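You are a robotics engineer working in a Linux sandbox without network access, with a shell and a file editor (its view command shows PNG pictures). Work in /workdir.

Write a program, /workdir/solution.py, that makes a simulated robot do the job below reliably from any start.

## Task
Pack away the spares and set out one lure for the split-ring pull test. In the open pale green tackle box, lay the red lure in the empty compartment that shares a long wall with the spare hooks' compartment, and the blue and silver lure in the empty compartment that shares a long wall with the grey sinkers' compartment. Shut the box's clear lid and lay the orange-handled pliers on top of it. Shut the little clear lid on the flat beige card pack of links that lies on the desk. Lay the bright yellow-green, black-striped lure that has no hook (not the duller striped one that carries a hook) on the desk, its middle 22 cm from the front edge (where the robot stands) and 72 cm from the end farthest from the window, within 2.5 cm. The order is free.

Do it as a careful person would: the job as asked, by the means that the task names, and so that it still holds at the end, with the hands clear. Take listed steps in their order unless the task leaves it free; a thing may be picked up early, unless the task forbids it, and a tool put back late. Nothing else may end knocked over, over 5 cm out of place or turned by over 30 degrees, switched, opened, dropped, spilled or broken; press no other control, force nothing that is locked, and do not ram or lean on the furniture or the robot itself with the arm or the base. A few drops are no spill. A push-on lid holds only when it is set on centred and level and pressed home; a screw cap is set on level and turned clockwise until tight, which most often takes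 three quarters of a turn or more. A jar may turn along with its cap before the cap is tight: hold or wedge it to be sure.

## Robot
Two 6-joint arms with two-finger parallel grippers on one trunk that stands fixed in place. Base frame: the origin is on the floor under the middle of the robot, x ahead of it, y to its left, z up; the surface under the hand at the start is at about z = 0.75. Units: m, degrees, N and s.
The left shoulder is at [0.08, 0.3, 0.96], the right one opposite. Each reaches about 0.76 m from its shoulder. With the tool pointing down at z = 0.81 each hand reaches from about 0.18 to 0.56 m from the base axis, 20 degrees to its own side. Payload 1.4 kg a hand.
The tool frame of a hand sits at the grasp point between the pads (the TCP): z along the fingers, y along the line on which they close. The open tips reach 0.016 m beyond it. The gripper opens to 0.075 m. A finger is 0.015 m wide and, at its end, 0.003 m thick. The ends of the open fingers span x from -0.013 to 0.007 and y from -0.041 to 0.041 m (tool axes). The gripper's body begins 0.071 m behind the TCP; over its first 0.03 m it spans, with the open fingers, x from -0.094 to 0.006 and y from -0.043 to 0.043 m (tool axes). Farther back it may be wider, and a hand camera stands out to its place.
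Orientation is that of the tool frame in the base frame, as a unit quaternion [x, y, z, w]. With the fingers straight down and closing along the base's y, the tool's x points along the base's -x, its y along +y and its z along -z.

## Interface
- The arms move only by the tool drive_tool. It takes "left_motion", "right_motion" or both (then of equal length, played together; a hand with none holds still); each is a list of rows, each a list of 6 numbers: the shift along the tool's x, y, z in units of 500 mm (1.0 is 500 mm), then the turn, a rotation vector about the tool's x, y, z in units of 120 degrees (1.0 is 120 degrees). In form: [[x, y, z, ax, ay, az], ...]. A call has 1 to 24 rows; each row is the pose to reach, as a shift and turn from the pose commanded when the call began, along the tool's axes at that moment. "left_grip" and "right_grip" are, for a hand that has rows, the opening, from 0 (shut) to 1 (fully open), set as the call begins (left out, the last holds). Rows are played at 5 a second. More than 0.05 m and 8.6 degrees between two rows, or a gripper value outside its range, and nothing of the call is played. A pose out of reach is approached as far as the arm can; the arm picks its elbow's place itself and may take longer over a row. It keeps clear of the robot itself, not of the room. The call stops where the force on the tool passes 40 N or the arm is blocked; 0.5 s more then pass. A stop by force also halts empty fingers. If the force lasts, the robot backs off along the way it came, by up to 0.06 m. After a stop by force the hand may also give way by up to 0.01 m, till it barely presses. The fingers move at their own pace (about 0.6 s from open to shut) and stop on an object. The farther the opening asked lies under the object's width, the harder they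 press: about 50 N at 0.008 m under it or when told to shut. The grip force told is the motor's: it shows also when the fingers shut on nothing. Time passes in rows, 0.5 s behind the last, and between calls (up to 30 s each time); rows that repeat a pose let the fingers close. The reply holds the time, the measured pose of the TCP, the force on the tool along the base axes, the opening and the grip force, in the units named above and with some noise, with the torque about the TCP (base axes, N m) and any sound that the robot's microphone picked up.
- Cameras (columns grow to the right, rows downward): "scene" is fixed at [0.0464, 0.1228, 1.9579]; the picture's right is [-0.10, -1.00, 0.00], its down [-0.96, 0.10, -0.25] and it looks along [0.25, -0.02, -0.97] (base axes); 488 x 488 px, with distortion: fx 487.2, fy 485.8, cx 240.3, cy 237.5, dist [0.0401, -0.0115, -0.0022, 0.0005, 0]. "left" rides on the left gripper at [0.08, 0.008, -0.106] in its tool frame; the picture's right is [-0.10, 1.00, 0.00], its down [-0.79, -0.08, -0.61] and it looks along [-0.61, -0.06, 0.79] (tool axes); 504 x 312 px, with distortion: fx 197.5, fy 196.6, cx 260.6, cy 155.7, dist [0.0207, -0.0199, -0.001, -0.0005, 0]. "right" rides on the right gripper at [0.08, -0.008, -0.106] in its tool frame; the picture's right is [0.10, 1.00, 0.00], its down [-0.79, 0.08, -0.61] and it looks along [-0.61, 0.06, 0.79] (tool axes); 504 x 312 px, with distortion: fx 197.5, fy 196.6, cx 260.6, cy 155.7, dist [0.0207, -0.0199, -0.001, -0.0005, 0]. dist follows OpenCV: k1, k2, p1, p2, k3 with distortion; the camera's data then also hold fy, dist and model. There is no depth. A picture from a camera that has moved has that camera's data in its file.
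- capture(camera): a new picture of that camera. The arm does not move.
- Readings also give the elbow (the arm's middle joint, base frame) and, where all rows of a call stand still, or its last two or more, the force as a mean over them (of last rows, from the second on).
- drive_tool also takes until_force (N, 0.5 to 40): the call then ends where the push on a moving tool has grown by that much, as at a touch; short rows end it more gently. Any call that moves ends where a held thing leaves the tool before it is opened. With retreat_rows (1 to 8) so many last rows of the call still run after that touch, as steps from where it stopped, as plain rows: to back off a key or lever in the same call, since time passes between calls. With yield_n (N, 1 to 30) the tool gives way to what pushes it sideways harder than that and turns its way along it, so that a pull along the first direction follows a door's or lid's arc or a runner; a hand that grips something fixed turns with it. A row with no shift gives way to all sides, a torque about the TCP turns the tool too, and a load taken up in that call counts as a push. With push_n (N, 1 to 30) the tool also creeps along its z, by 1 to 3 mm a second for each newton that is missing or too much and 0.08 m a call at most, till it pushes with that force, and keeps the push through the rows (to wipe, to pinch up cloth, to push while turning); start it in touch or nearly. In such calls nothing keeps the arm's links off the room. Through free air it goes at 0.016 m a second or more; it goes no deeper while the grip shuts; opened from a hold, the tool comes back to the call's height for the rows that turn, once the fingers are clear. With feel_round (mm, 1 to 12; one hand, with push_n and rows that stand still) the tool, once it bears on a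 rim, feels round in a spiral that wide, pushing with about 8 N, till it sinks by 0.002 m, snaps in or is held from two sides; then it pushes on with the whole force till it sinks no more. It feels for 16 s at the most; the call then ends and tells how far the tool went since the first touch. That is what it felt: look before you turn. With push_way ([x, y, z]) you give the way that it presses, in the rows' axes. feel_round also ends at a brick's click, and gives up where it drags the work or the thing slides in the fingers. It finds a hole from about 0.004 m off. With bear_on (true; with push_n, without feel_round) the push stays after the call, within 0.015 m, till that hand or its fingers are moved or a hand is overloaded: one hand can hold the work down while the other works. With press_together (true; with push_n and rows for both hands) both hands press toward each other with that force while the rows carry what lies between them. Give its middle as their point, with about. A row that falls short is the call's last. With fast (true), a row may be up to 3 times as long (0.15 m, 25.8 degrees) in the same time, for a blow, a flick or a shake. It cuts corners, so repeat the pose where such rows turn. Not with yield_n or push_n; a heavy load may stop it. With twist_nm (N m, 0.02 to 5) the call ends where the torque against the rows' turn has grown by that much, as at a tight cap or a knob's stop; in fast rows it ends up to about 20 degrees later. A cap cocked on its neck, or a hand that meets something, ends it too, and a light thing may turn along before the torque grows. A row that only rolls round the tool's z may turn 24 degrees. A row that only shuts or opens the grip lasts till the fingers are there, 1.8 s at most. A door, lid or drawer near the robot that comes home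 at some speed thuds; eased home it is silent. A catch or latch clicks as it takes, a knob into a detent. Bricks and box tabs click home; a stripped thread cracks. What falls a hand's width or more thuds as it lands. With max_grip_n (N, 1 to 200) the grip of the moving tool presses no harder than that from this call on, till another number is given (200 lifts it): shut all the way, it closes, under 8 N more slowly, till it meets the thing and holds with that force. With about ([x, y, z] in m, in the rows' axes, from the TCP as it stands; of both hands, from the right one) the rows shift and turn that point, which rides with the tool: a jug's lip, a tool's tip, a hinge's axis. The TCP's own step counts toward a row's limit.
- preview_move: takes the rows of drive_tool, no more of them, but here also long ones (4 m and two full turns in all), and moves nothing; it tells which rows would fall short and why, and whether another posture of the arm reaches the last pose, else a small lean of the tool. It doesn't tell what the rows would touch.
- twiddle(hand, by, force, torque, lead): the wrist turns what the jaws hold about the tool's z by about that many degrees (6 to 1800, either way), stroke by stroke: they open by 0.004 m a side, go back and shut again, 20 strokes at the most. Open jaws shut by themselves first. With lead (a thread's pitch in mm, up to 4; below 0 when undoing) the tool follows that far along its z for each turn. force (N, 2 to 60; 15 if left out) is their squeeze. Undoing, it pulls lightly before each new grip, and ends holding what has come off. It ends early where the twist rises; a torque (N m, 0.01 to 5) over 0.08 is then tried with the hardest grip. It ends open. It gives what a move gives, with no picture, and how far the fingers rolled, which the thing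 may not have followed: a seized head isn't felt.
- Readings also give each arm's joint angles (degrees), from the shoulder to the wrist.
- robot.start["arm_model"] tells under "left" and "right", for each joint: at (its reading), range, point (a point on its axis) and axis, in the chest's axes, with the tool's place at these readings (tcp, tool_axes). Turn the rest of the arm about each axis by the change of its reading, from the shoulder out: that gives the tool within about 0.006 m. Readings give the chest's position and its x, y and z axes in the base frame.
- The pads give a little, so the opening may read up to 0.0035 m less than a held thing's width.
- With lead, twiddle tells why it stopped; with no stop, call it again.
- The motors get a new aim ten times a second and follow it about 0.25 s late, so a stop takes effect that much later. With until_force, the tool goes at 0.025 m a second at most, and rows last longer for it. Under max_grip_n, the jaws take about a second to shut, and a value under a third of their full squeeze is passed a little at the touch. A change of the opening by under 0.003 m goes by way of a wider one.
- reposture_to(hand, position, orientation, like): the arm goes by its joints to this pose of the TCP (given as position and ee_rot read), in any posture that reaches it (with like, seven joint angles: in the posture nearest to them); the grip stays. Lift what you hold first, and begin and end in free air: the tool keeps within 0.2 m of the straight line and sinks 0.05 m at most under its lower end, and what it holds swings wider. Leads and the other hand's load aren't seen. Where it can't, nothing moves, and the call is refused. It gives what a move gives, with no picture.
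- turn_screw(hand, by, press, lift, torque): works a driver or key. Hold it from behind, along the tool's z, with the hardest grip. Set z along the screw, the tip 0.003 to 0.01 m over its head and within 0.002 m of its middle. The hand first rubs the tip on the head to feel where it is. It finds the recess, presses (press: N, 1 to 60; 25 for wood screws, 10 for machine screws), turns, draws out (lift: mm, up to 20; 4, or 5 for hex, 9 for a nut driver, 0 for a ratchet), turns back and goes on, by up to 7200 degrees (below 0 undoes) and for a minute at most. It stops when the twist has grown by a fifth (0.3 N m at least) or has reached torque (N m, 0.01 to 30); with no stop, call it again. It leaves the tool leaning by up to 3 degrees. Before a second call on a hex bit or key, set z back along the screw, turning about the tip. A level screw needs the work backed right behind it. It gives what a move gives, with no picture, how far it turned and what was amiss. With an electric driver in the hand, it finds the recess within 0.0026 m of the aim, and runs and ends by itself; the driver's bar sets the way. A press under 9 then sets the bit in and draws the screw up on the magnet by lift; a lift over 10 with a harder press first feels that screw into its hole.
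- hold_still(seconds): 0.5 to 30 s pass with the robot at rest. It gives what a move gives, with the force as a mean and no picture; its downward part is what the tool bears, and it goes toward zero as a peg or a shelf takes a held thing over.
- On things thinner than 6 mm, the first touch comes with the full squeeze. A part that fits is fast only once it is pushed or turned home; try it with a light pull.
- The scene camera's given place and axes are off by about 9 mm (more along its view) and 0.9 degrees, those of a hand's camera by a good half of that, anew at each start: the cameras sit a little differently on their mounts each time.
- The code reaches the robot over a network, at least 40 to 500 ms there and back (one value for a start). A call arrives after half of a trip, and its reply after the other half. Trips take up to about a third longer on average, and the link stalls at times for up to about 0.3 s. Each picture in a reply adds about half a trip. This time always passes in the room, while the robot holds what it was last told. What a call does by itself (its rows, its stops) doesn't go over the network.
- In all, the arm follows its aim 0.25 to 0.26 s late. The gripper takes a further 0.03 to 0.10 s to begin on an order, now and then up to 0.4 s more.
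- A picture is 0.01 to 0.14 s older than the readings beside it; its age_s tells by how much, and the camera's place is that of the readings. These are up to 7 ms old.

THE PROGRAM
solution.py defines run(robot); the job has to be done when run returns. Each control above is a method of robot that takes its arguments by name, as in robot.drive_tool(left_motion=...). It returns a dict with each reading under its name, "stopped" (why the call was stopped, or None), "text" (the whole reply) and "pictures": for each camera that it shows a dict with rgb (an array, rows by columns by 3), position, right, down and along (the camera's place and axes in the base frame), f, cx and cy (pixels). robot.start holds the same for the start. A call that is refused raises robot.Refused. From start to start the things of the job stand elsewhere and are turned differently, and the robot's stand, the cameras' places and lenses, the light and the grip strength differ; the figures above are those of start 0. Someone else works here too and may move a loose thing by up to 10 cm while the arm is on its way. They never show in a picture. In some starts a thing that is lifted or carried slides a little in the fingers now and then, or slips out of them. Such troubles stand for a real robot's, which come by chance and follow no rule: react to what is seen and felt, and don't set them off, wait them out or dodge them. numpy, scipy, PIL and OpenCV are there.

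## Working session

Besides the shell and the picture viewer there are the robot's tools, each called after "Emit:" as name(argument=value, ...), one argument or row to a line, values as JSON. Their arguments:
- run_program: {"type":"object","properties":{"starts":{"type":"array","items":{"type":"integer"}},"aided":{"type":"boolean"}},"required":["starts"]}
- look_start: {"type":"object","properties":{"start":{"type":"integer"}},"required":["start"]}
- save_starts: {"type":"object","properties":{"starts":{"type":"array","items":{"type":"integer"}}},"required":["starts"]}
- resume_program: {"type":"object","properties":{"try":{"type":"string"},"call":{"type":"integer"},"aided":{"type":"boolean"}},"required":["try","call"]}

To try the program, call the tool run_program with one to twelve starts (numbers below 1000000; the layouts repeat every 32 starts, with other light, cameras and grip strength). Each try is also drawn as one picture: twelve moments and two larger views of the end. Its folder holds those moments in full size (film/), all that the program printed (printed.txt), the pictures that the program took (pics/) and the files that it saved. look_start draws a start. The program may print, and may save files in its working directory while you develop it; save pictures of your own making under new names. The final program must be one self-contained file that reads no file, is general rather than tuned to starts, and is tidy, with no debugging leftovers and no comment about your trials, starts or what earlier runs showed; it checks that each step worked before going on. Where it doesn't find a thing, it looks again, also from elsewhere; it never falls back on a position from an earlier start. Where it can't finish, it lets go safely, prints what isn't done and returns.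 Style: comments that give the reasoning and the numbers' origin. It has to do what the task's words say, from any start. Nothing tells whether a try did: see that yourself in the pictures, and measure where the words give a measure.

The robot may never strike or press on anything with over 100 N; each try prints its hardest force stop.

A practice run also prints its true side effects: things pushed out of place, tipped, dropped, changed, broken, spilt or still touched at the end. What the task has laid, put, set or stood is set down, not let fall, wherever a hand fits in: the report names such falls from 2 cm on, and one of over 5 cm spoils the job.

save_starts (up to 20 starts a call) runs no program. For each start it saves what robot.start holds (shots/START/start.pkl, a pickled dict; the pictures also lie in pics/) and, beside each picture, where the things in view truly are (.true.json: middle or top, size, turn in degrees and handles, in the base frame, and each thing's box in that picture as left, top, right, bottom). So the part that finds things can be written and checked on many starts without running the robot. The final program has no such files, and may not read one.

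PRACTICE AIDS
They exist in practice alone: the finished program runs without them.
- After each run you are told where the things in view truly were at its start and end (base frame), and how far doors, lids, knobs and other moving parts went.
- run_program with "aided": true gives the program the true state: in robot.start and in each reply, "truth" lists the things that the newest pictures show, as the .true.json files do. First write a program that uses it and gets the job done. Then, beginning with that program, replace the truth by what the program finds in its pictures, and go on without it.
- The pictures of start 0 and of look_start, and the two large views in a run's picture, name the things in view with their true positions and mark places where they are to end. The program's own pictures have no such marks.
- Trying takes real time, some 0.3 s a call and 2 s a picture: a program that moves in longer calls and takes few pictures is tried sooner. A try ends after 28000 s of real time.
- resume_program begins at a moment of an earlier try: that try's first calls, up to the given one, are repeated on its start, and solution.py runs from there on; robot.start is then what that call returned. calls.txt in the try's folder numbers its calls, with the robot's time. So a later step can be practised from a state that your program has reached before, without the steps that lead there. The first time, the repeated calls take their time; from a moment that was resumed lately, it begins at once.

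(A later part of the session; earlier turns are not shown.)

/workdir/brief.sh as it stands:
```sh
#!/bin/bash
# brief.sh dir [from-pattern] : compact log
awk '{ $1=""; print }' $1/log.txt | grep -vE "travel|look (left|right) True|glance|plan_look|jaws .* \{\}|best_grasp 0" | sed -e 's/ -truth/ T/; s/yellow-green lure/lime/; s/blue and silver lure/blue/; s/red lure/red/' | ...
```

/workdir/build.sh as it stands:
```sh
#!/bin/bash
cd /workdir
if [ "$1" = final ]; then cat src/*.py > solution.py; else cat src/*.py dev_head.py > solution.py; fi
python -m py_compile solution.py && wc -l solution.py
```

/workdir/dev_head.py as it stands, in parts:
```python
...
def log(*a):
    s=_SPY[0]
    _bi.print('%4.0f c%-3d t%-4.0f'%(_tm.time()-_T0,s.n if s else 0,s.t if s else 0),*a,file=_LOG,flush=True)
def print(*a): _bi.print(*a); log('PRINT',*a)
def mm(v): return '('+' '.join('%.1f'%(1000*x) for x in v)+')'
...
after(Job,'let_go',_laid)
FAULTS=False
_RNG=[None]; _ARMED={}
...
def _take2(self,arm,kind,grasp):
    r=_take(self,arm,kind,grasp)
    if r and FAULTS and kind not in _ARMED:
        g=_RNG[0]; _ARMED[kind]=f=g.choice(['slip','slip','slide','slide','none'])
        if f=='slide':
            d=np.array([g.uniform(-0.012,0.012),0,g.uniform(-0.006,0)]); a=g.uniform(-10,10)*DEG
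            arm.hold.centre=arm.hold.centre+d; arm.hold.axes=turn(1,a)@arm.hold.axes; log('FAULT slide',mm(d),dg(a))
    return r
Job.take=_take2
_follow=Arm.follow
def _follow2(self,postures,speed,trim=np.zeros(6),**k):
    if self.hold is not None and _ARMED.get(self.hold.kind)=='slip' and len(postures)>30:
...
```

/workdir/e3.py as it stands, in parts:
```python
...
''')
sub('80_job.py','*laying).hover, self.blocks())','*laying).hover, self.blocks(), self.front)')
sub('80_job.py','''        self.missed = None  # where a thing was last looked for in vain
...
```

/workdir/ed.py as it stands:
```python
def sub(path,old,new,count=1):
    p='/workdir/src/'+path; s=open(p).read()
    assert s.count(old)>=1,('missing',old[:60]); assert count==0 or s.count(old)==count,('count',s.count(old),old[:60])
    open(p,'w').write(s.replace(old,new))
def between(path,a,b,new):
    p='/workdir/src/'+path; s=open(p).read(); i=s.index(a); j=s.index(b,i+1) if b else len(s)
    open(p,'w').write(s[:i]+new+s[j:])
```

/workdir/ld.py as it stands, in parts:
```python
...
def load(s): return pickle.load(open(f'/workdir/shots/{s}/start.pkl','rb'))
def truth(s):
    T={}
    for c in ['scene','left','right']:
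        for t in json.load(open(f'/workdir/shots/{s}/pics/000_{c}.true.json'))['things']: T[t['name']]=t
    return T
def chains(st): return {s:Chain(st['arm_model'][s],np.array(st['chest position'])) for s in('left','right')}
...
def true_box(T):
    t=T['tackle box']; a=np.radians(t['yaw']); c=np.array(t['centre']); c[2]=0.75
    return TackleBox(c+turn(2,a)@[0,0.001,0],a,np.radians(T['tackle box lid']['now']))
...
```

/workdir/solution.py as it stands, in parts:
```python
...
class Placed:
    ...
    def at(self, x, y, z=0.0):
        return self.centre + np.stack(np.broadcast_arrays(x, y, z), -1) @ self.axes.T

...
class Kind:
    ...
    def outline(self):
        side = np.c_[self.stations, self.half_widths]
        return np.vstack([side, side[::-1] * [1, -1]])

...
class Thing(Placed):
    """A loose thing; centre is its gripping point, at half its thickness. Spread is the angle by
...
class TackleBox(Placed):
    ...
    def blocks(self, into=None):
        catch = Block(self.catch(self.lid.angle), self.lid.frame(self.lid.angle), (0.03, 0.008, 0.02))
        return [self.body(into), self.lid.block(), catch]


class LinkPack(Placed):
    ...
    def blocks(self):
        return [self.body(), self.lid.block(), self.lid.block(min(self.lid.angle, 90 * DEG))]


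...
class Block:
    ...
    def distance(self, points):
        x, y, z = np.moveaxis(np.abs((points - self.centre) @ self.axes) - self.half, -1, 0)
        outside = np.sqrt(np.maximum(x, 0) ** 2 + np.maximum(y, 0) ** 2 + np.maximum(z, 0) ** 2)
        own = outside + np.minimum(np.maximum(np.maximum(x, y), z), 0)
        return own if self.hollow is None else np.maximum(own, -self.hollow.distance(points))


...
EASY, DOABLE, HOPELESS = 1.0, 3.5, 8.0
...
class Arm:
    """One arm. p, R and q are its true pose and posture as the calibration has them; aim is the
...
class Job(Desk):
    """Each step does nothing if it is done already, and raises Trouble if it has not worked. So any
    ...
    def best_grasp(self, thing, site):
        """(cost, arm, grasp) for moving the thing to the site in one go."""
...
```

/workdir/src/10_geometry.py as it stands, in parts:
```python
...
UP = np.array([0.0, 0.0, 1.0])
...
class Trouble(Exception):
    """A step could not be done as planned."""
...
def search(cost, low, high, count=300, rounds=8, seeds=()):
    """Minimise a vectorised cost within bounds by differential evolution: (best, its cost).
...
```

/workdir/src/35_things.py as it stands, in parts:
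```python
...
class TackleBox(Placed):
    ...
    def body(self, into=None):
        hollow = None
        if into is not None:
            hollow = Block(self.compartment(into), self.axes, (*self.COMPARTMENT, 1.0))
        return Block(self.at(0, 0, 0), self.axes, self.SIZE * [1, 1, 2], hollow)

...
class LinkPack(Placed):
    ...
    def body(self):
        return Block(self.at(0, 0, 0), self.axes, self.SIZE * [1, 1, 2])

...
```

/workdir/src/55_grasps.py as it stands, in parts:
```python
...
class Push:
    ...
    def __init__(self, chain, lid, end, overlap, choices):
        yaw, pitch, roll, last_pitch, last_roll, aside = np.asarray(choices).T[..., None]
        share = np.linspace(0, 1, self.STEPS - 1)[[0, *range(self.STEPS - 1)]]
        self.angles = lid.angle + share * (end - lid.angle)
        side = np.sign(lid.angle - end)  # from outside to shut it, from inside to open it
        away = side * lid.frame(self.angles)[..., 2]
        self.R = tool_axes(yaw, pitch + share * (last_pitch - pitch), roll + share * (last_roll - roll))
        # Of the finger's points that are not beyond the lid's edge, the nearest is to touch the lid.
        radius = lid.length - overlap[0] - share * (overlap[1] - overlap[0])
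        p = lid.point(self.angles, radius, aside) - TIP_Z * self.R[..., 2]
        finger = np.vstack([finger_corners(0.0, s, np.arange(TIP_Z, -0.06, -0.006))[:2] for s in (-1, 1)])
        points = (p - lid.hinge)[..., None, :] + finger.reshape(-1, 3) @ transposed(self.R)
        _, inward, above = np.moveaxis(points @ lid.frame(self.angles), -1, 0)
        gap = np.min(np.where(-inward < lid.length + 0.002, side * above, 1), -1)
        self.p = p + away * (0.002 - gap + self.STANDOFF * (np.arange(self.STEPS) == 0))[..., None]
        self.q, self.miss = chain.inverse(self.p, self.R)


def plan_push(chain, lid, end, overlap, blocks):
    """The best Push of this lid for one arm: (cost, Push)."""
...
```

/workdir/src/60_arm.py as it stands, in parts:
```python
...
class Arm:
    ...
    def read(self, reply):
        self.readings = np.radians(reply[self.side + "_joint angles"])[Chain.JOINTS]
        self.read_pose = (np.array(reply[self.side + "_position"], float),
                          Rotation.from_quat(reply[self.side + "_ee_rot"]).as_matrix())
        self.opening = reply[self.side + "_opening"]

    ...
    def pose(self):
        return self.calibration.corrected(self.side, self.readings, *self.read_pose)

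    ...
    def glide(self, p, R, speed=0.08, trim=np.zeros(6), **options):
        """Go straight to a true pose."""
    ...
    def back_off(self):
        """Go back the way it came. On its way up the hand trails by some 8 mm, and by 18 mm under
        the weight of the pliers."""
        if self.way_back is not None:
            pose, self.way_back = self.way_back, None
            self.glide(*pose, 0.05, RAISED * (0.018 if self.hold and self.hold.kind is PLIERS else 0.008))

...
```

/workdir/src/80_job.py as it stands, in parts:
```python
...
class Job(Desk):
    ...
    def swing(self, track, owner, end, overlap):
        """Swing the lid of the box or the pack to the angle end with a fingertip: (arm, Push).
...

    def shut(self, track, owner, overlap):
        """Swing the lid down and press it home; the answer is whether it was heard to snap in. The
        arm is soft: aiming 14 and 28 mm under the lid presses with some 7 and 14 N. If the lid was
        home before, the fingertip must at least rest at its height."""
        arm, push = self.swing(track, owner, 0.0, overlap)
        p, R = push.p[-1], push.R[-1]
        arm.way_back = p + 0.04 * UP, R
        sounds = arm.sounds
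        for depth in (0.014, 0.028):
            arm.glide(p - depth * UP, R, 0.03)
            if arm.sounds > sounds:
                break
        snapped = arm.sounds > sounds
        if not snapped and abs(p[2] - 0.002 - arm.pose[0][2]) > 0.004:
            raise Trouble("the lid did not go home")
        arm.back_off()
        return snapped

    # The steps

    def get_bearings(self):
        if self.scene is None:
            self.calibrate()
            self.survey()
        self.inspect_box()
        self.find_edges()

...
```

View /workdir/runs/015_start22/film.png

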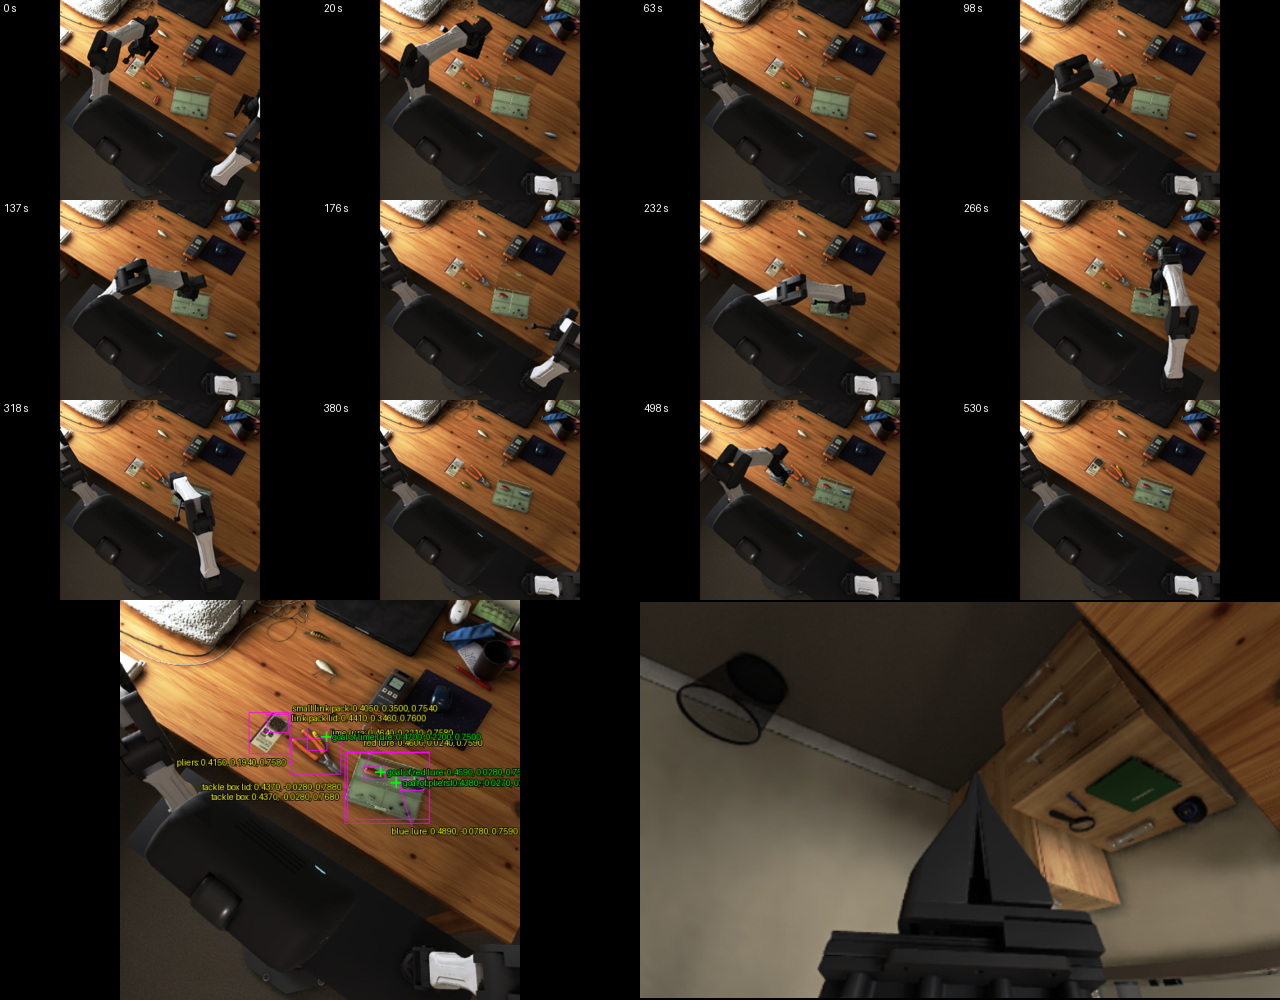

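```bash
cd /workdir && python - <<'EOF'
import glob,re
B=[];P=[]
for f in sorted(glob.glob('runs/0*/log.txt')):
    L=open(f).read().split('\n'); step=None
    for i,l in enumerate(L):
        if '=====' in l: step=l.split()[-1]
        if ' swung ' in l and step in('shut_box','shut_pack'):
            z=float(re.search(r'\(\S+ \S+ (\S+)\)',l).group(1)); early='heard' in L[i-1]
            for m in L[i+1:i+4]:
                g=re.search(r'glide \w+ \(\S+ \S+ (\S+)\) miss \(\S+ \S+ (\S+)\)',m)
                if g:
                    if float(g.group(1))<z: (B if step=='shut_box' else P).append('%.1f%s'%(float(g.group(1))-float(g.group(2))-z+2,'e'*early+('' if 'heard' in L[i+1] else '!')))
                    break
print('box',*B); print('pack',*P)
EOF
./brief.sh runs/015_start23 | grep -v glide | sed -n '/FAULT slip/,/pack_blue/p' | grep -vE "pack \(" | head -16; awk '{ $1=""; print }' runs/015_start23/log.txt | sed -n '/FAULT slip/,/pack_blue/p' | grep best_grasp;  ./brief.sh runs/015_start21 | grep -v glide | sed -n '/FAULT slip/,/shut_box/p' | grep -E "FAULT|blue|take|jaws|PRINT|call|grasp" | head -24
```

```text
box 3.5 3.9 4.4e! 3.6 4.1 3.0 3.6 3.7! 3.5! 3.4! 3.4! 2.5 2.3 2.0 -1.9! 2.9 3.7! 2.6 2.5 1.6 3.6 2.5 3.7e! 3.6e! 4.3e! 2.8 3.5 2.2 3.7 6.0 3.7 3.8 2.3 4.8e! 6.1! 3.6
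pack 0.7 -0.1 -1.0 1.5 0.6 0.0 2.0 0.7 1.5 0.6 0.9 -1.2 -1.1 -1.2 1.7 0.0 1.7 1.4 1.1 2.0 0.9 2.5 1.7 2.0 -0.1 0.8 0.4
 c41 t128 FAULT slip at 27 (422.5 -138.0 928.0)
 c42 t130 call drive_tool ['heard: thud']
 c44 t135 PRINT Trouble: the red slipped out of the fingers.
 c44 t135 == recover
 c46 t139 box ('(497.8 -140.9 750.0)', '(358.0)', '(95.5)', '0.77') T (4.8 17.1) (1.0) 95.0
 c46 t139 spot red (438.4 -120.9 758.5) (-21.2) T (3.4 15.1 -0.5) (-1.2) 0.81
 c46 t139 spot blue (437.6 -278.7 755.5) (136.7) T (6.6 14.3 -0.5) (3.7) 0.90
 c46 t139 spot lime (436.2 164.9 756.5) (268.2) T (-2.8 13.9 0.5) (-1.8) 0.87
 c46 t139 spot pliers (570.2 14.5 758.0) (26.6) T (-1.8 26.5 0.0) (3.6) 0.53
 c46 t139 best_grasp 11.93 ('right', '(37.2)', '0.7', '(26.2 4.7)', '(3.5)')
 c46 t139 best_grasp 10.90 ('right', '(37.2)', '0.9', '(22.7 3.8)', '(4.0)')
 c46 t139 plan_push 0.20
 c46 t139 plan_push 0.51
 c50 t175 box ('(497.4 -139.1 750.0)', '(358.7)', '(95.5)', '0.74') T (4.4 18.9) (1.7) 95.0
 c51 t179 swung right (486.9 -40.2 924.1) miss (0.6 -0.2 -1.6)
 c52 t182 best_grasp 9.35 ('right', '(37.2)', '0.5', '(28.1 -2.8)', '(3.9)')
 c46 t139 best_grasp 11.93 ('right', '(37.2)', '0.7', '(26.2 4.7)', '(3.5)')
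 c46 t139 best_grasp 10.90 ('right', '(37.2)', '0.9', '(22.7 3.8)', '(4.0)')
 c52 t182 best_grasp 9.35 ('right', '(37.2)', '0.5', '(28.1 -2.8)', '(3.9)')
 c53 t154 FAULT slip at 20 (507.2 -258.4 830.7)
 c56 t160 PRINT Trouble: the blue slipped out of the fingers.
 c58 t164 spot blue (488.5 -244.4 755.5) (176.3) T (1.5 -1.4 -0.5) (-0.7) 0.92
 c58 t164 best_grasp 2.42 ('right', '(38.4)', '-0.5', '(14.8 7.7)', '(2.6)')
 c58 t164 best_grasp 1.67 ('right', '(38.4)', '-1.0', '(9.6 6.9)', '(3.1)')
 c63 t197 best_grasp 1.87 ('right', '(38.4)', '-1.0', '(7.4 7.5)', '(2.3)')
 c63 t197 plan_move blue right None
 c65 t204 spot blue (488.3 -244.2 755.5) (176.7) T (1.3 -1.2 -0.5) (-0.3) 0.95
 c67 t208 spot blue (488.0 -244.8 755.5) (176.5) T (1.0 -1.8 -0.5) (-0.5) 0.95
 c70 t215 jaws 0.0 -> 18.1 {'max_grip_n': 7} 6.1
 c71 t216 jaws 0.0 -> 11.6 {'max_grip_n': 25} 24.2
 c72 t218 call drive_tool ['stopped in row 6 (right hand): the held thing left the tool; the commanded pose is now the measured one']
 c73 t220 PRINT Trouble: the blue slipped out of the fingers.
 c75 t224 spot blue (486.1 -248.3 755.5) (179.3) T (-0.9 -1.3 -0.5) (-1.7) 0.93
 c75 t224 best_grasp 1.29 ('right', '(38.4)', '-0.2', '(11.0 5.5)', '(1.5)')
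 c75 t224 plan_move blue right None
 c77 t241 spot blue (486.6 -248.4 755.5) (179.5) T (-0.4 -1.4 -0.5) (-1.5) 0.96
 c79 t244 spot blue (487.0 -248.5 755.5) (179.8) T (0.0 -1.5 -0.5) (-1.2) 0.94
 c82 t251 jaws 0.0 -> 28.3 {'max_grip_n': 7} 6.7
 c83 t252 jaws 0.0 -> 28.0 {'max_grip_n': 25} 24.3
 c84 t255 take True opening 28.0 (2.7 0.0 14.0)
 c91 t272 laid blue (539.4 -99.3 759.3) (-174.1) T (0.4 0.7 0.3) (-7.1)
 c92 t272 spot blue (539.4 -102.7 758.5) (-170.4) T (0.4 -2.7 -0.5) (-3.4) 0.87
```

```bash
cd /workdir && cat > e4.py <<'EOF'
from ed import *
sub('55_grasps.py','side = np.sign(lid.angle - end)  # from','side = 1 if lid.angle >= end else -1  # from')
between('80_job.py','    def shut(self, track','    # The steps','''    def shut(self, track, owner, overlap):
        """Swing the lid down and press it home; the answer is whether it was heard to come home.
        The arm is soft: aiming 14 and 28 mm under the lid presses with some 7 and 14 N."""
        before = sum(arm.sounds for arm in self.arms)
        arm, push = self.swing(track, owner, 0.0, overlap)
        p, R = push.p[-1], push.R[-1]
        arm.way_back = p + 0.04 * UP, R
        for depth in (0.014, 0.028):
            sounds = arm.sounds
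            arm.glide(p - depth * UP, R, 0.03)
            if arm.sounds > sounds:
                break
        # A fingertip on a shut lid is within 4 mm of p. Beside the pack's lid it would be 10 mm
        # lower, and with a lure under the box's lid 11 mm higher.
        if abs(p[2] - arm.pose[0][2]) > 0.007:
            raise Trouble("the lid did not go home")
        arm.back_off()
        return sum(arm.sounds for arm in self.arms) > before

''')
EOF
python e4.py && ./build.sh && cat > t20.py <<'EOF'
exec(open('ld.py').read())
for s in (22,8,18,12):
    st=load(s); T=truth(s); box=true_box(T); box.lid.angle=0.0; C=chains(st)
    for side,c in C.items():
        cost,p=plan_push(c,box.lid,0.0,(0.018,0.022),[box.body()]); print(s,side,'%.2f'%cost,p.p[0],p.p[-1])
EOF
python t20.py
```

```text
2172 solution.py
22 left 0.00 [ 0.326 -0.064  0.823] [ 0.33  -0.063  0.805]
22 right 0.00 [ 0.326 -0.063  0.823] [ 0.329 -0.062  0.805]
8 left 1.13 [ 0.458 -0.154  0.823] [ 0.458 -0.156  0.806]
8 right 0.00 [ 0.464 -0.186  0.823] [ 0.468 -0.185  0.805]
18 left 0.62 [ 0.443 -0.129  0.824] [ 0.443 -0.132  0.806]
18 right 0.00 [ 0.445 -0.164  0.823] [ 0.449 -0.163  0.805]
12 left 0.06 [ 0.406 -0.112  0.823] [ 0.406 -0.109  0.805]
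12 right 0.00 [ 0.416 -0.112  0.823] [ 0.415 -0.108  0.805]
```

```bash
cd /workdir && python - <<'EOF'
s=open('dev_head.py').read()
s=s.replace("_follow=Arm.follow\n","""_MOVED=set(); _plan_move=Job.plan_move
def _plan_move2(self,thing,site):
    k=thing.kind; g=_RNG[0]
    if FAULTS and k not in _MOVED:
        _MOVED.add(k)
        if g.uniform()<0.35:
            for _ in range(30):
                d=np.r_[g.uniform(-0.07,0.07,2),0]; t=Thing(k,thing.centre+d,thing.yaw+g.uniform(-0.8,0.8))
                if min(b.distance(t.at(*k.outline().T)).min() for b in self.blocks(k))>0.02 and (t.centre-self.front[0])@self.front[1]>0.04 and self.best_grasp(t,site)[0]<DOABLE:
                    thing=self.things[k]=t; log('FAULT move',mm(d)); break
    return _plan_move(self,thing,site)
Job.plan_move=_plan_move2
_follow=Arm.follow
""")
s=s.replace("['slip','slip','slide','slide','none']","['slip','slide','none']")
open('dev_head.py','w').write(s)
EOF
./build.sh && sed -i 's/^FAULTS=False/FAULTS=True/' solution.py
```

```text
2184 solution.py
```

Emit:
run_program(
  starts=[24,25,26,27,28,29],
  aided=true,
)

```text
start 24: the program ran to its end; ended at 475 s after 148 calls; force stops 0; side effects: none; picture: runs/016_start24/film.png
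truly, at the start (base frame, m): red lure middle [0.3, 0.132, 0.756], turned 40.0 degrees; back left tackle box compartment top [0.434, -0.031, 0.753], turned -90.0 degrees; blue lure middle [0.337, -0.237, 0.756], turned 109.0 degrees; back right tackle box compartment top [0.434, -0.129, 0.753], turned -90.0 degrees; tackle box lid middle [0.478, -0.08, 0.858], turned to 95.0 degrees (shut 0.0, open 115.0); link pack lid middle [0.41, 0.347, 0.782], turned to 100.0 degrees (shut 0.0, open 170.0); pliers middle [0.485, 0.218, 0.758], turned 161.0 degrees; tackle box middle [0.399, -0.08, 0.768], turned -90.0 degrees; lime lure middle [0.325, 0.235, 0.756], turned -90.0 degrees; desk front top [0.385, 0.12, 0.75], turned -90.0 degrees; link pack catch middle [0.41, 0.347, 0.801], turned to -0.0 degrees (shut 0.0, open 30.0); small link pack middle [0.4, 0.35, 0.754], turned -90.0 degrees; large sinker middle [0.352, -0.152, 0.765], turned -90.0 degrees; middle sinker middle [0.375, -0.13, 0.764], turned -90.0 degrees; small sinker middle [0.355, -0.105, 0.762], turned -90.0 degrees; tackle box catch middle [0.476, -0.08, 0.931], turned to -0.0 degrees (shut 0.0, open 30.0)
truly, at the end (base frame, m): red lure middle [0.446, -0.025, 0.759], turned 115.0 degrees; back left tackle box compartment top [0.434, -0.031, 0.753], turned -90.0 degrees; blue lure middle [0.437, -0.143, 0.759], turned 99.0 degrees; back right tackle box compartment top [0.434, -0.129, 0.753], turned -90.0 degrees; tackle box lid middle [0.4, -0.08, 0.788], turned to -0.0 degrees (shut 0.0, open 115.0); link pack lid middle [0.446, 0.347, 0.76], turned to -0.0 degrees (shut 0.0, open 170.0); pliers middle [0.411, -0.07, 0.797], turned 92.0 degrees; tackle box middle [0.399, -0.08, 0.768],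 turned -90.0 degrees; lime lure middle [0.474, 0.218, 0.756], turned 93.0 degrees; desk front top [0.385, 0.12, 0.75], turned -90.0 degrees; small link pack middle [0.41, 0.349, 0.754], turned -87.0 degrees; small breakaway link middle [0.447, 0.347, 0.753], turned -17.0 degrees; small breakaway link middle [0.44, 0.334, 0.753], turned 33.0 degrees
truly, parts that move: tackle box lid turns from 0 (shut) to 115 (open) degrees: 95 at the start, -0 to 115 on the way, -0 at the end; link pack lid turns from 0 (shut) to 170 (open) degrees: 100 at the start, -0 to 100 on the way, -0 at the end; link pack catch turns from 0 (shut) to 30 (open) degrees: -0 at the start, -0 to -0 on the way, -0 at the end; tackle box catch turns from 0 (shut) to 30 (open) degrees: -0 at the start, -0 to -0 on the way, -0 at the end; scale hook turns from -100 (shut) to 100 (open) degrees: -0.1 at the start, -0.1 to -0.1 on the way, -0.1 at the end; battery lid turns from 0 (shut) to 120 (open) degrees: -0 at the start, -0 to -0 on the way, -0 at the end; scale power button slides from 0 (shut) to 2 (open) mm: -0 at the start, -0 to -0 on the way, -0 at the end; scale zero button slides from 0 (shut) to 2 (open) mm: -0 at the start, -0 to -0 on the way, -0 at the end
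Trouble: the red lure slipped out of the fingers.
Trouble: the yellow-green lure slipped out of the fingers.

start 25: the program ran to its end; ended at 537 s after 169 calls; force stops 0; side effects: none; picture: runs/016_start25/film.png
truly, at the start (base frame, m): red lure middle [0.362, 0.033, 0.756], turned 80.0 degrees; back left tackle box compartment top [0.484, -0.081, 0.753], turned -90.0 degrees; blue lure middle [0.399, -0.345, 0.756], turned -53.0 degrees; back right tackle box compartment top [0.484, -0.179, 0.753], turned -90.0 degrees; tackle box lid middle [0.528, -0.13, 0.858], turned to 95.0 degrees (shut 0.0, open 115.0); link pack lid middle [0.46, 0.297, 0.782], turned to 100.0 degrees (shut 0.0, open 170.0); pliers middle [0.529, 0.145, 0.758], turned 63.0 degrees; tackle box middle [0.449, -0.13, 0.768], turned -90.0 degrees; lime lure middle [0.401, 0.183, 0.756], turned -90.0 degrees; desk front top [0.435, 0.07, 0.75], turned -90.0 degrees; small link pack middle [0.45, 0.3, 0.754], turned -90.0 degrees; large sinker middle [0.402, -0.202, 0.765], turned -90.0 degrees; middle sinker middle [0.425, -0.18, 0.764], turned -90.0 degrees; small sinker middle [0.405, -0.155, 0.762], turned -90.0 degrees; tackle box catch middle [0.526, -0.13, 0.931], turned to -0.0 degrees (shut 0.0, open 30.0); treble hook middle [0.421, -0.095, 0.76], turned -110.0 degrees
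truly, at the end (base frame, m): red lure middle [0.486, -0.075, 0.759], turned 104.0 degrees; back left tackle box compartment top [0.484, -0.08, 0.753], turned -90.0 degrees; blue lure middle [0.491, -0.177, 0.759], turned -84.0 degrees; back right tackle box compartment top [0.483, -0.178, 0.753], turned -90.0 degrees; tackle box lid middle [0.449, -0.129, 0.788], turned to -0.0 degrees (shut 0.0, open 115.0); link pack lid middle [0.49, 0.297, 0.76], turned to -0.0 degrees (shut 0.0, open 170.0); pliers middle [0.459, -0.126, 0.797], turned 89.0 degrees; tackle box middle [0.448, -0.129, 0.768], turned -90.0 degrees; lime lure middle [0.52, 0.166, 0.756], turned 8.0 degrees; desk front top [0.435, 0.07, 0.75], turned -90.0 degrees
truly, parts that move: tackle box lid turns from 0 (shut) to 115 (open) degrees: 95 at the start, -0 to 115 on the way, -0 at the end; link pack lid turns from 0 (shut) to 170 (open) degrees: 100 at the start, -0 to 100 on the way, -0 at the end; tackle box catch turns from 0 (shut) to 30 (open) degrees: -0 at the start, -0 to -0 on the way, -0 at the end; scale hook turns from -100 (shut) to 100 (open) degrees: -0.1 at the start, -0.1 to -0.1 on the way, -0.1 at the end; battery lid turns from 0 (shut) to 120 (open) degrees: -0 at the start, -0 to -0 on the way, -0 at the end; scale unit button slides from 0 (shut) to 2 (open) mm: -0 at the start, -0 to -0 on the way, -0 at the end; load stem slides from -1 (shut) to 6 (open) mm: -0 at the start, -0 to -0 on the way, -0 at the end; battery lid catch turns from 0 (shut) to 30 (open) degrees: -0 at the start, -0 to -0 on the way, -0 at the end
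Trouble: the pliers slipped out of the fingers.
Trouble: the yellow-green lure slipped out of the fingers.

start 26: the program ran to its end; ended at 458 s after 155 calls; force stops 0; side effects: none; picture: runs/016_start26/film.png
truly, at the start (base frame, m): red lure middle [0.368, 0.089, 0.756], turned -78.0 degrees; back left tackle box compartment top [0.489, -0.098, 0.753], turned -91.0 degrees; blue lure middle [0.397, -0.355, 0.756], turned -165.0 degrees; back right tackle box compartment top [0.487, -0.196, 0.753], turned -91.0 degrees; tackle box lid middle [0.532, -0.148, 0.858], turned to 95.0 degrees (shut 0.0, open 115.0); link pack lid middle [0.46, 0.297, 0.782], turned to 100.0 degrees (shut 0.0, open 170.0); pliers middle [0.559, 0.034, 0.758], turned -14.0 degrees; tackle box middle [0.453, -0.146, 0.768], turned -91.0 degrees; lime lure middle [0.376, 0.19, 0.756], turned -90.0 degrees; desk front top [0.435, 0.07, 0.75], turned -90.0 degrees; small link pack middle [0.45, 0.3, 0.754], turned -90.0 degrees; large sinker middle [0.404, -0.217, 0.765], turned -91.0 degrees; middle sinker middle [0.428, -0.195, 0.764], turned -91.0 degrees; small sinker middle [0.408, -0.17, 0.762], turned -91.0 degrees; tackle box catch middle [0.53, -0.148, 0.931], turned to -0.0 degrees (shut 0.0, open 30.0); treble hook middle [0.426, -0.11, 0.76], turned -111.0 degrees
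truly, at the end (base frame, m): red lure middle [0.498, -0.096, 0.759], turned -96.0 degrees; back left tackle box compartment top [0.489, -0.098, 0.753], turned -92.0 degrees; blue lure middle [0.491, -0.199, 0.758], turned 84.0 degrees; back right tackle box compartment top [0.486, -0.196, 0.753], turned -92.0 degrees; tackle box lid middle [0.453, -0.146, 0.788], turned to -0.0 degrees (shut 0.0, open 115.0); link pack lid middle [0.492, 0.296, 0.76], turned to -0.0 degrees (shut 0.0, open 170.0); pliers middle [0.442, -0.136, 0.797], turned -78.0 degrees; tackle box middle [0.453, -0.146, 0.768], turned -92.0 degrees; lime lure middle [0.519, 0.168, 0.756], turned 157.0 degrees; desk front top [0.435, 0.07, 0.75], turned -90.0 degrees; laptop charger middle [0.375, 0.89, 0.8], turned -90.0 degrees; small link pack middle [0.456, 0.3, 0.754], turned -91.0 degrees; small breakaway link middle [0.486, 0.309, 0.753], turned -71.0 degrees
truly, parts that move: tackle box lid turns from 0 (shut) to 115 (open) degrees: 95 at the start, -0 to 115 on the way, -0 at the end; link pack lid turns from 0 (shut) to 170 (open) degrees: 100 at the start, -0 to 100 on the way, -0 at the end; tackle box catch turns from 0 (shut) to 30 (open) degrees: -0 at the start, -0 to 5.2 on the way, -0 at the end; scale hook turns from -100 (shut) to 100 (open) degrees: -0.1 at the start, -0.1 to -0.1 on the way, -0.1 at the end; battery lid turns from 0 (shut) to 120 (open) degrees: -0 at the start, -0 to -0 on the way, -0 at the end; scale power button slides from 0 (shut) to 2 (open) mm: -0 at the start, -0 to -0 on the way, -0 at the end; scale zero button slides from 0 (shut) to 2 (open) mm: -0 at the start, -0 to -0 on the way, -0 at the end; link pack catch turns from 0 (shut) to 30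 (open) degrees: -0 at the start, -0 to -0 on the way, -0 at the end
Trouble: the blue and silver lure slipped out of the fingers.
Trouble: the yellow-green lure slipped out of the fingers.

start 27: the program ran to its end; ended at 517 s after 161 calls; force stops 0; side effects: none; picture: runs/016_start27/film.png
truly, at the start (base frame, m): red lure middle [0.359, 0.076, 0.756], turned 11.0 degrees; back left tackle box compartment top [0.388, -0.088, 0.753], turned 3.0 degrees; blue lure middle [0.401, -0.283, 0.756], turned -90.0 degrees; back right tackle box compartment top [0.486, -0.082, 0.753], turned 3.0 degrees; tackle box lid middle [0.435, -0.041, 0.858], turned to 95.0 degrees (shut 0.0, open 115.0); link pack lid middle [0.46, 0.297, 0.782], turned to 100.0 degrees (shut 0.0, open 170.0); pliers middle [0.485, 0.15, 0.758], turned 93.0 degrees; tackle box middle [0.439, -0.12, 0.768], turned 3.0 degrees; lime lure middle [0.375, 0.187, 0.756], turned -90.0 degrees; desk front top [0.435, 0.07, 0.75], turned -90.0 degrees; small link pack middle [0.45, 0.3, 0.754], turned -90.0 degrees; treble hook middle [0.372, -0.161, 0.76], turned 13.0 degrees; treble hook middle [0.405, -0.149, 0.76], turned -17.0 degrees; small sinker middle [0.466, -0.163, 0.762], turned 3.0 degrees; large sinker middle [0.514, -0.163, 0.765], turned 3.0 degrees; middle sinker middle [0.49, -0.141, 0.764], turned 3.0 degrees
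truly, at the end (base frame, m): red lure middle [0.39, -0.086, 0.759], turned 6.0 degrees; back left tackle box compartment top [0.389, -0.095, 0.753], turned 5.0 degrees; blue lure middle [0.485, -0.078, 0.759], turned 5.0 degrees; back right tackle box compartment top [0.486, -0.085, 0.753], turned 5.0 degrees; tackle box lid middle [0.441, -0.124, 0.788], turned to -0.0 degrees (shut 0.0, open 115.0); link pack lid middle [0.493, 0.296, 0.76], turned to -0.0 degrees (shut 0.0, open 170.0); pliers middle [0.433, -0.129, 0.797], turned 5.0 degrees; tackle box middle [0.441, -0.125, 0.768], turned 5.0 degrees; lime lure middle [0.525, 0.168, 0.756], turned 162.0 degrees; desk front top [0.435, 0.07, 0.75], turned -90.0 degrees
truly, parts that move: tackle box lid turns from 0 (shut) to 115 (open) degrees: 95 at the start, -0 to 95.5 on the way, -0 at the end; link pack lid turns from 0 (shut) to 170 (open) degrees: 100 at the start, -0 to 100 on the way, -0 at the end; tackle box catch turns from 0 (shut) to 30 (open) degrees: -0 at the start, -0 to 5.6 on the way, -0 at the end; scale hook turns from -100 (shut) to 100 (open) degrees: -0.1 at the start, -0.1 to -0.1 on the way, -0.1 at the end; battery lid turns from 0 (shut) to 120 (open) degrees: -0 at the start, -0 to -0 on the way, -0 at the end; scale power button slides from 0 (shut) to 2 (open) mm: -0 at the start, -0 to -0 on the way, -0 at the end; load stem slides from -1 (shut) to 6 (open) mm: -0 at the start, -0 to -0 on the way, -0 at the end; scale unit button slides from 0 (shut) to 2 (open) mm: -0 at the start, -0 to -0 on the way, -0 at the end
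Trouble: the pliers slipped out of the fingers.
Trouble: the yellow-green lure slipped out of the fingers.

start 28: the program ran to its end; ended at 457 s after 141 calls; force stops 0; side effects: none; picture: runs/016_start28/film.png
truly, at the start (base frame, m): red lure middle [0.406, 0.043, 0.756], turned -74.0 degrees; back left tackle box compartment top [0.534, -0.081, 0.753], turned -90.0 degrees; blue lure middle [0.435, -0.322, 0.756], turned 103.0 degrees; back right tackle box compartment top [0.534, -0.179, 0.753], turned -90.0 degrees; tackle box lid middle [0.578, -0.13, 0.858], turned to 95.0 degrees (shut 0.0, open 115.0); link pack lid middle [0.51, 0.297, 0.782], turned to 100.0 degrees (shut 0.0, open 170.0); pliers middle [0.581, 0.068, 0.758], turned 171.0 degrees; tackle box middle [0.499, -0.13, 0.768], turned -90.0 degrees; lime lure middle [0.447, 0.205, 0.756], turned -90.0 degrees; desk front top [0.485, 0.07, 0.75], turned -90.0 degrees; large sinker middle [0.452, -0.202, 0.765], turned -90.0 degrees; small link pack middle [0.5, 0.3, 0.754], turned -90.0 degrees; middle sinker middle [0.475, -0.18, 0.764], turned -90.0 degrees; small sinker middle [0.455, -0.155, 0.762], turned -90.0 degrees; treble hook middle [0.471, -0.095, 0.76], turned -110.0 degrees; tackle box catch middle [0.576, -0.13, 0.931], turned to -0.0 degrees (shut 0.0, open 30.0)
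truly, at the end (base frame, m): red lure middle [0.54, -0.078, 0.759], turned -93.0 degrees; back left tackle box compartment top [0.532, -0.08, 0.753], turned -90.0 degrees; blue lure middle [0.529, -0.157, 0.759], turned -142.0 degrees; back right tackle box compartment top [0.533, -0.178, 0.753], turned -90.0 degrees; tackle box lid middle [0.498, -0.13, 0.788], turned to -0.0 degrees (shut 0.0, open 115.0); link pack lid middle [0.539, 0.298, 0.76], turned to -0.0 degrees (shut 0.0, open 170.0); pliers middle [0.495, -0.115, 0.797], turned 117.0 degrees; tackle box middle [0.498, -0.13, 0.768], turned -90.0 degrees; lime lure middle [0.573, 0.172, 0.756], turned 86.0 degrees; desk front top [0.485, 0.07, 0.75], turned -90.0 degrees
truly, parts that move: tackle box lid turns from 0 (shut) to 115 (open) degrees: 95 at the start, -0 to 110.2 on the way, -0 at the end; link pack lid turns from 0 (shut) to 170 (open) degrees: 100 at the start, -0 to 100 on the way, -0 at the end; tackle box catch turns from 0 (shut) to 30 (open) degrees: -0 at the start, -0 to 6.5 on the way, -0 at the end; scale hook turns from -100 (shut) to 100 (open) degrees: -0.1 at the start, -0.7 to -0.1 on the way, -0.7 at the end; battery lid turns from 0 (shut) to 120 (open) degrees: -0 at the start, -0 to -0 on the way, -0 at the end; scale zero button slides from 0 (shut) to 2 (open) mm: -0 at the start, -0 to -0 on the way, -0 at the end; scale power button slides from 0 (shut) to 2 (open) mm: -0 at the start, -0 to -0 on the way, -0 at the end; scale unit button slides from 0 (shut) to 2 (open) mm: -0 at the start, -0 to -0 on the way, -0 at the end
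Trouble: the blue and silver lure slipped out of the fingers.
Trouble: the yellow-green lure slipped out of the fingers.

start 29: the program ran to its end; ended at 424 s after 143 calls; force stops 0; side effects: none; picture: runs/016_start29/film.png
truly, at the start (base frame, m): red lure middle [0.378, 0.095, 0.756], turned 2.0 degrees; back left tackle box compartment top [0.398, -0.062, 0.753], turned 13.0 degrees; blue lure middle [0.391, -0.347, 0.756], turned -165.0 degrees; back right tackle box compartment top [0.493, -0.04, 0.753], turned 13.0 degrees; tackle box lid middle [0.436, -0.008, 0.858], turned to 95.0 degrees (shut 0.0, open 115.0); link pack lid middle [0.46, 0.297, 0.782], turned to 100.0 degrees (shut 0.0, open 170.0); pliers middle [0.488, 0.144, 0.758], turned 74.0 degrees; tackle box middle [0.453, -0.085, 0.768], turned 13.0 degrees; lime lure middle [0.4, 0.193, 0.756], turned -90.0 degrees; desk front top [0.435, 0.07, 0.75], turned -90.0 degrees; small link pack middle [0.45, 0.3, 0.754], turned -90.0 degrees; treble hook middle [0.393, -0.136, 0.76], turned 23.0 degrees; treble hook middle [0.425, -0.12, 0.76], turned -7.0 degrees; small sinker middle [0.487, -0.122, 0.762], turned 13.0 degrees; large sinker middle [0.534, -0.115, 0.765], turned 13.0 degrees; middle sinker middle [0.507, -0.097, 0.764], turned 13.0 degrees
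truly, at the end (base frame, m): red lure middle [0.393, -0.061, 0.759], turned 15.0 degrees; back left tackle box compartment top [0.399, -0.064, 0.753], turned 13.0 degrees; blue lure middle [0.506, -0.036, 0.759], turned -158.0 degrees; back right tackle box compartment top [0.495, -0.041, 0.753], turned 13.0 degrees; tackle box lid middle [0.455, -0.086, 0.788], turned to -0.0 degrees (shut 0.0, open 115.0); link pack lid middle [0.493, 0.297, 0.76], turned to -0.0 degrees (shut 0.0, open 170.0); pliers middle [0.452, -0.074, 0.797], turned -158.0 degrees; tackle box middle [0.455, -0.086, 0.768], turned 13.0 degrees; lime lure middle [0.522, 0.166, 0.756], turned 91.0 degrees; desk front top [0.435, 0.07, 0.75], turned -90.0 degrees
truly, parts that move: tackle box lid turns from 0 (shut) to 115 (open) degrees: 95 at the start, -0 to 95.4 on the way, -0 at the end; link pack lid turns from 0 (shut) to 170 (open) degrees: 100 at the start, -0 to 100 on the way, -0 at the end; tackle box catch turns from 0 (shut) to 30 (open) degrees: -0 at the start, -0 to 5.7 on the way, -0 at the end; scale hook turns from -100 (shut) to 100 (open) degrees: -0.1 at the start, -0.1 to -0.1 on the way, -0.1 at the end; battery lid turns from 0 (shut) to 120 (open) degrees: -0 at the start, -0 to -0 on the way, -0 at the end; scale unit button slides from 0 (shut) to 2 (open) mm: -0 at the start, -0 to -0 on the way, -0 at the end; scale zero button slides from 0 (shut) to 2 (open) mm: -0 at the start, -0 to -0 on the way, -0 at the end; load stem slides from -1 (shut) to 6 (open) mm: -0 at the start, -0 to -0 on the way, -0 at the end
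```

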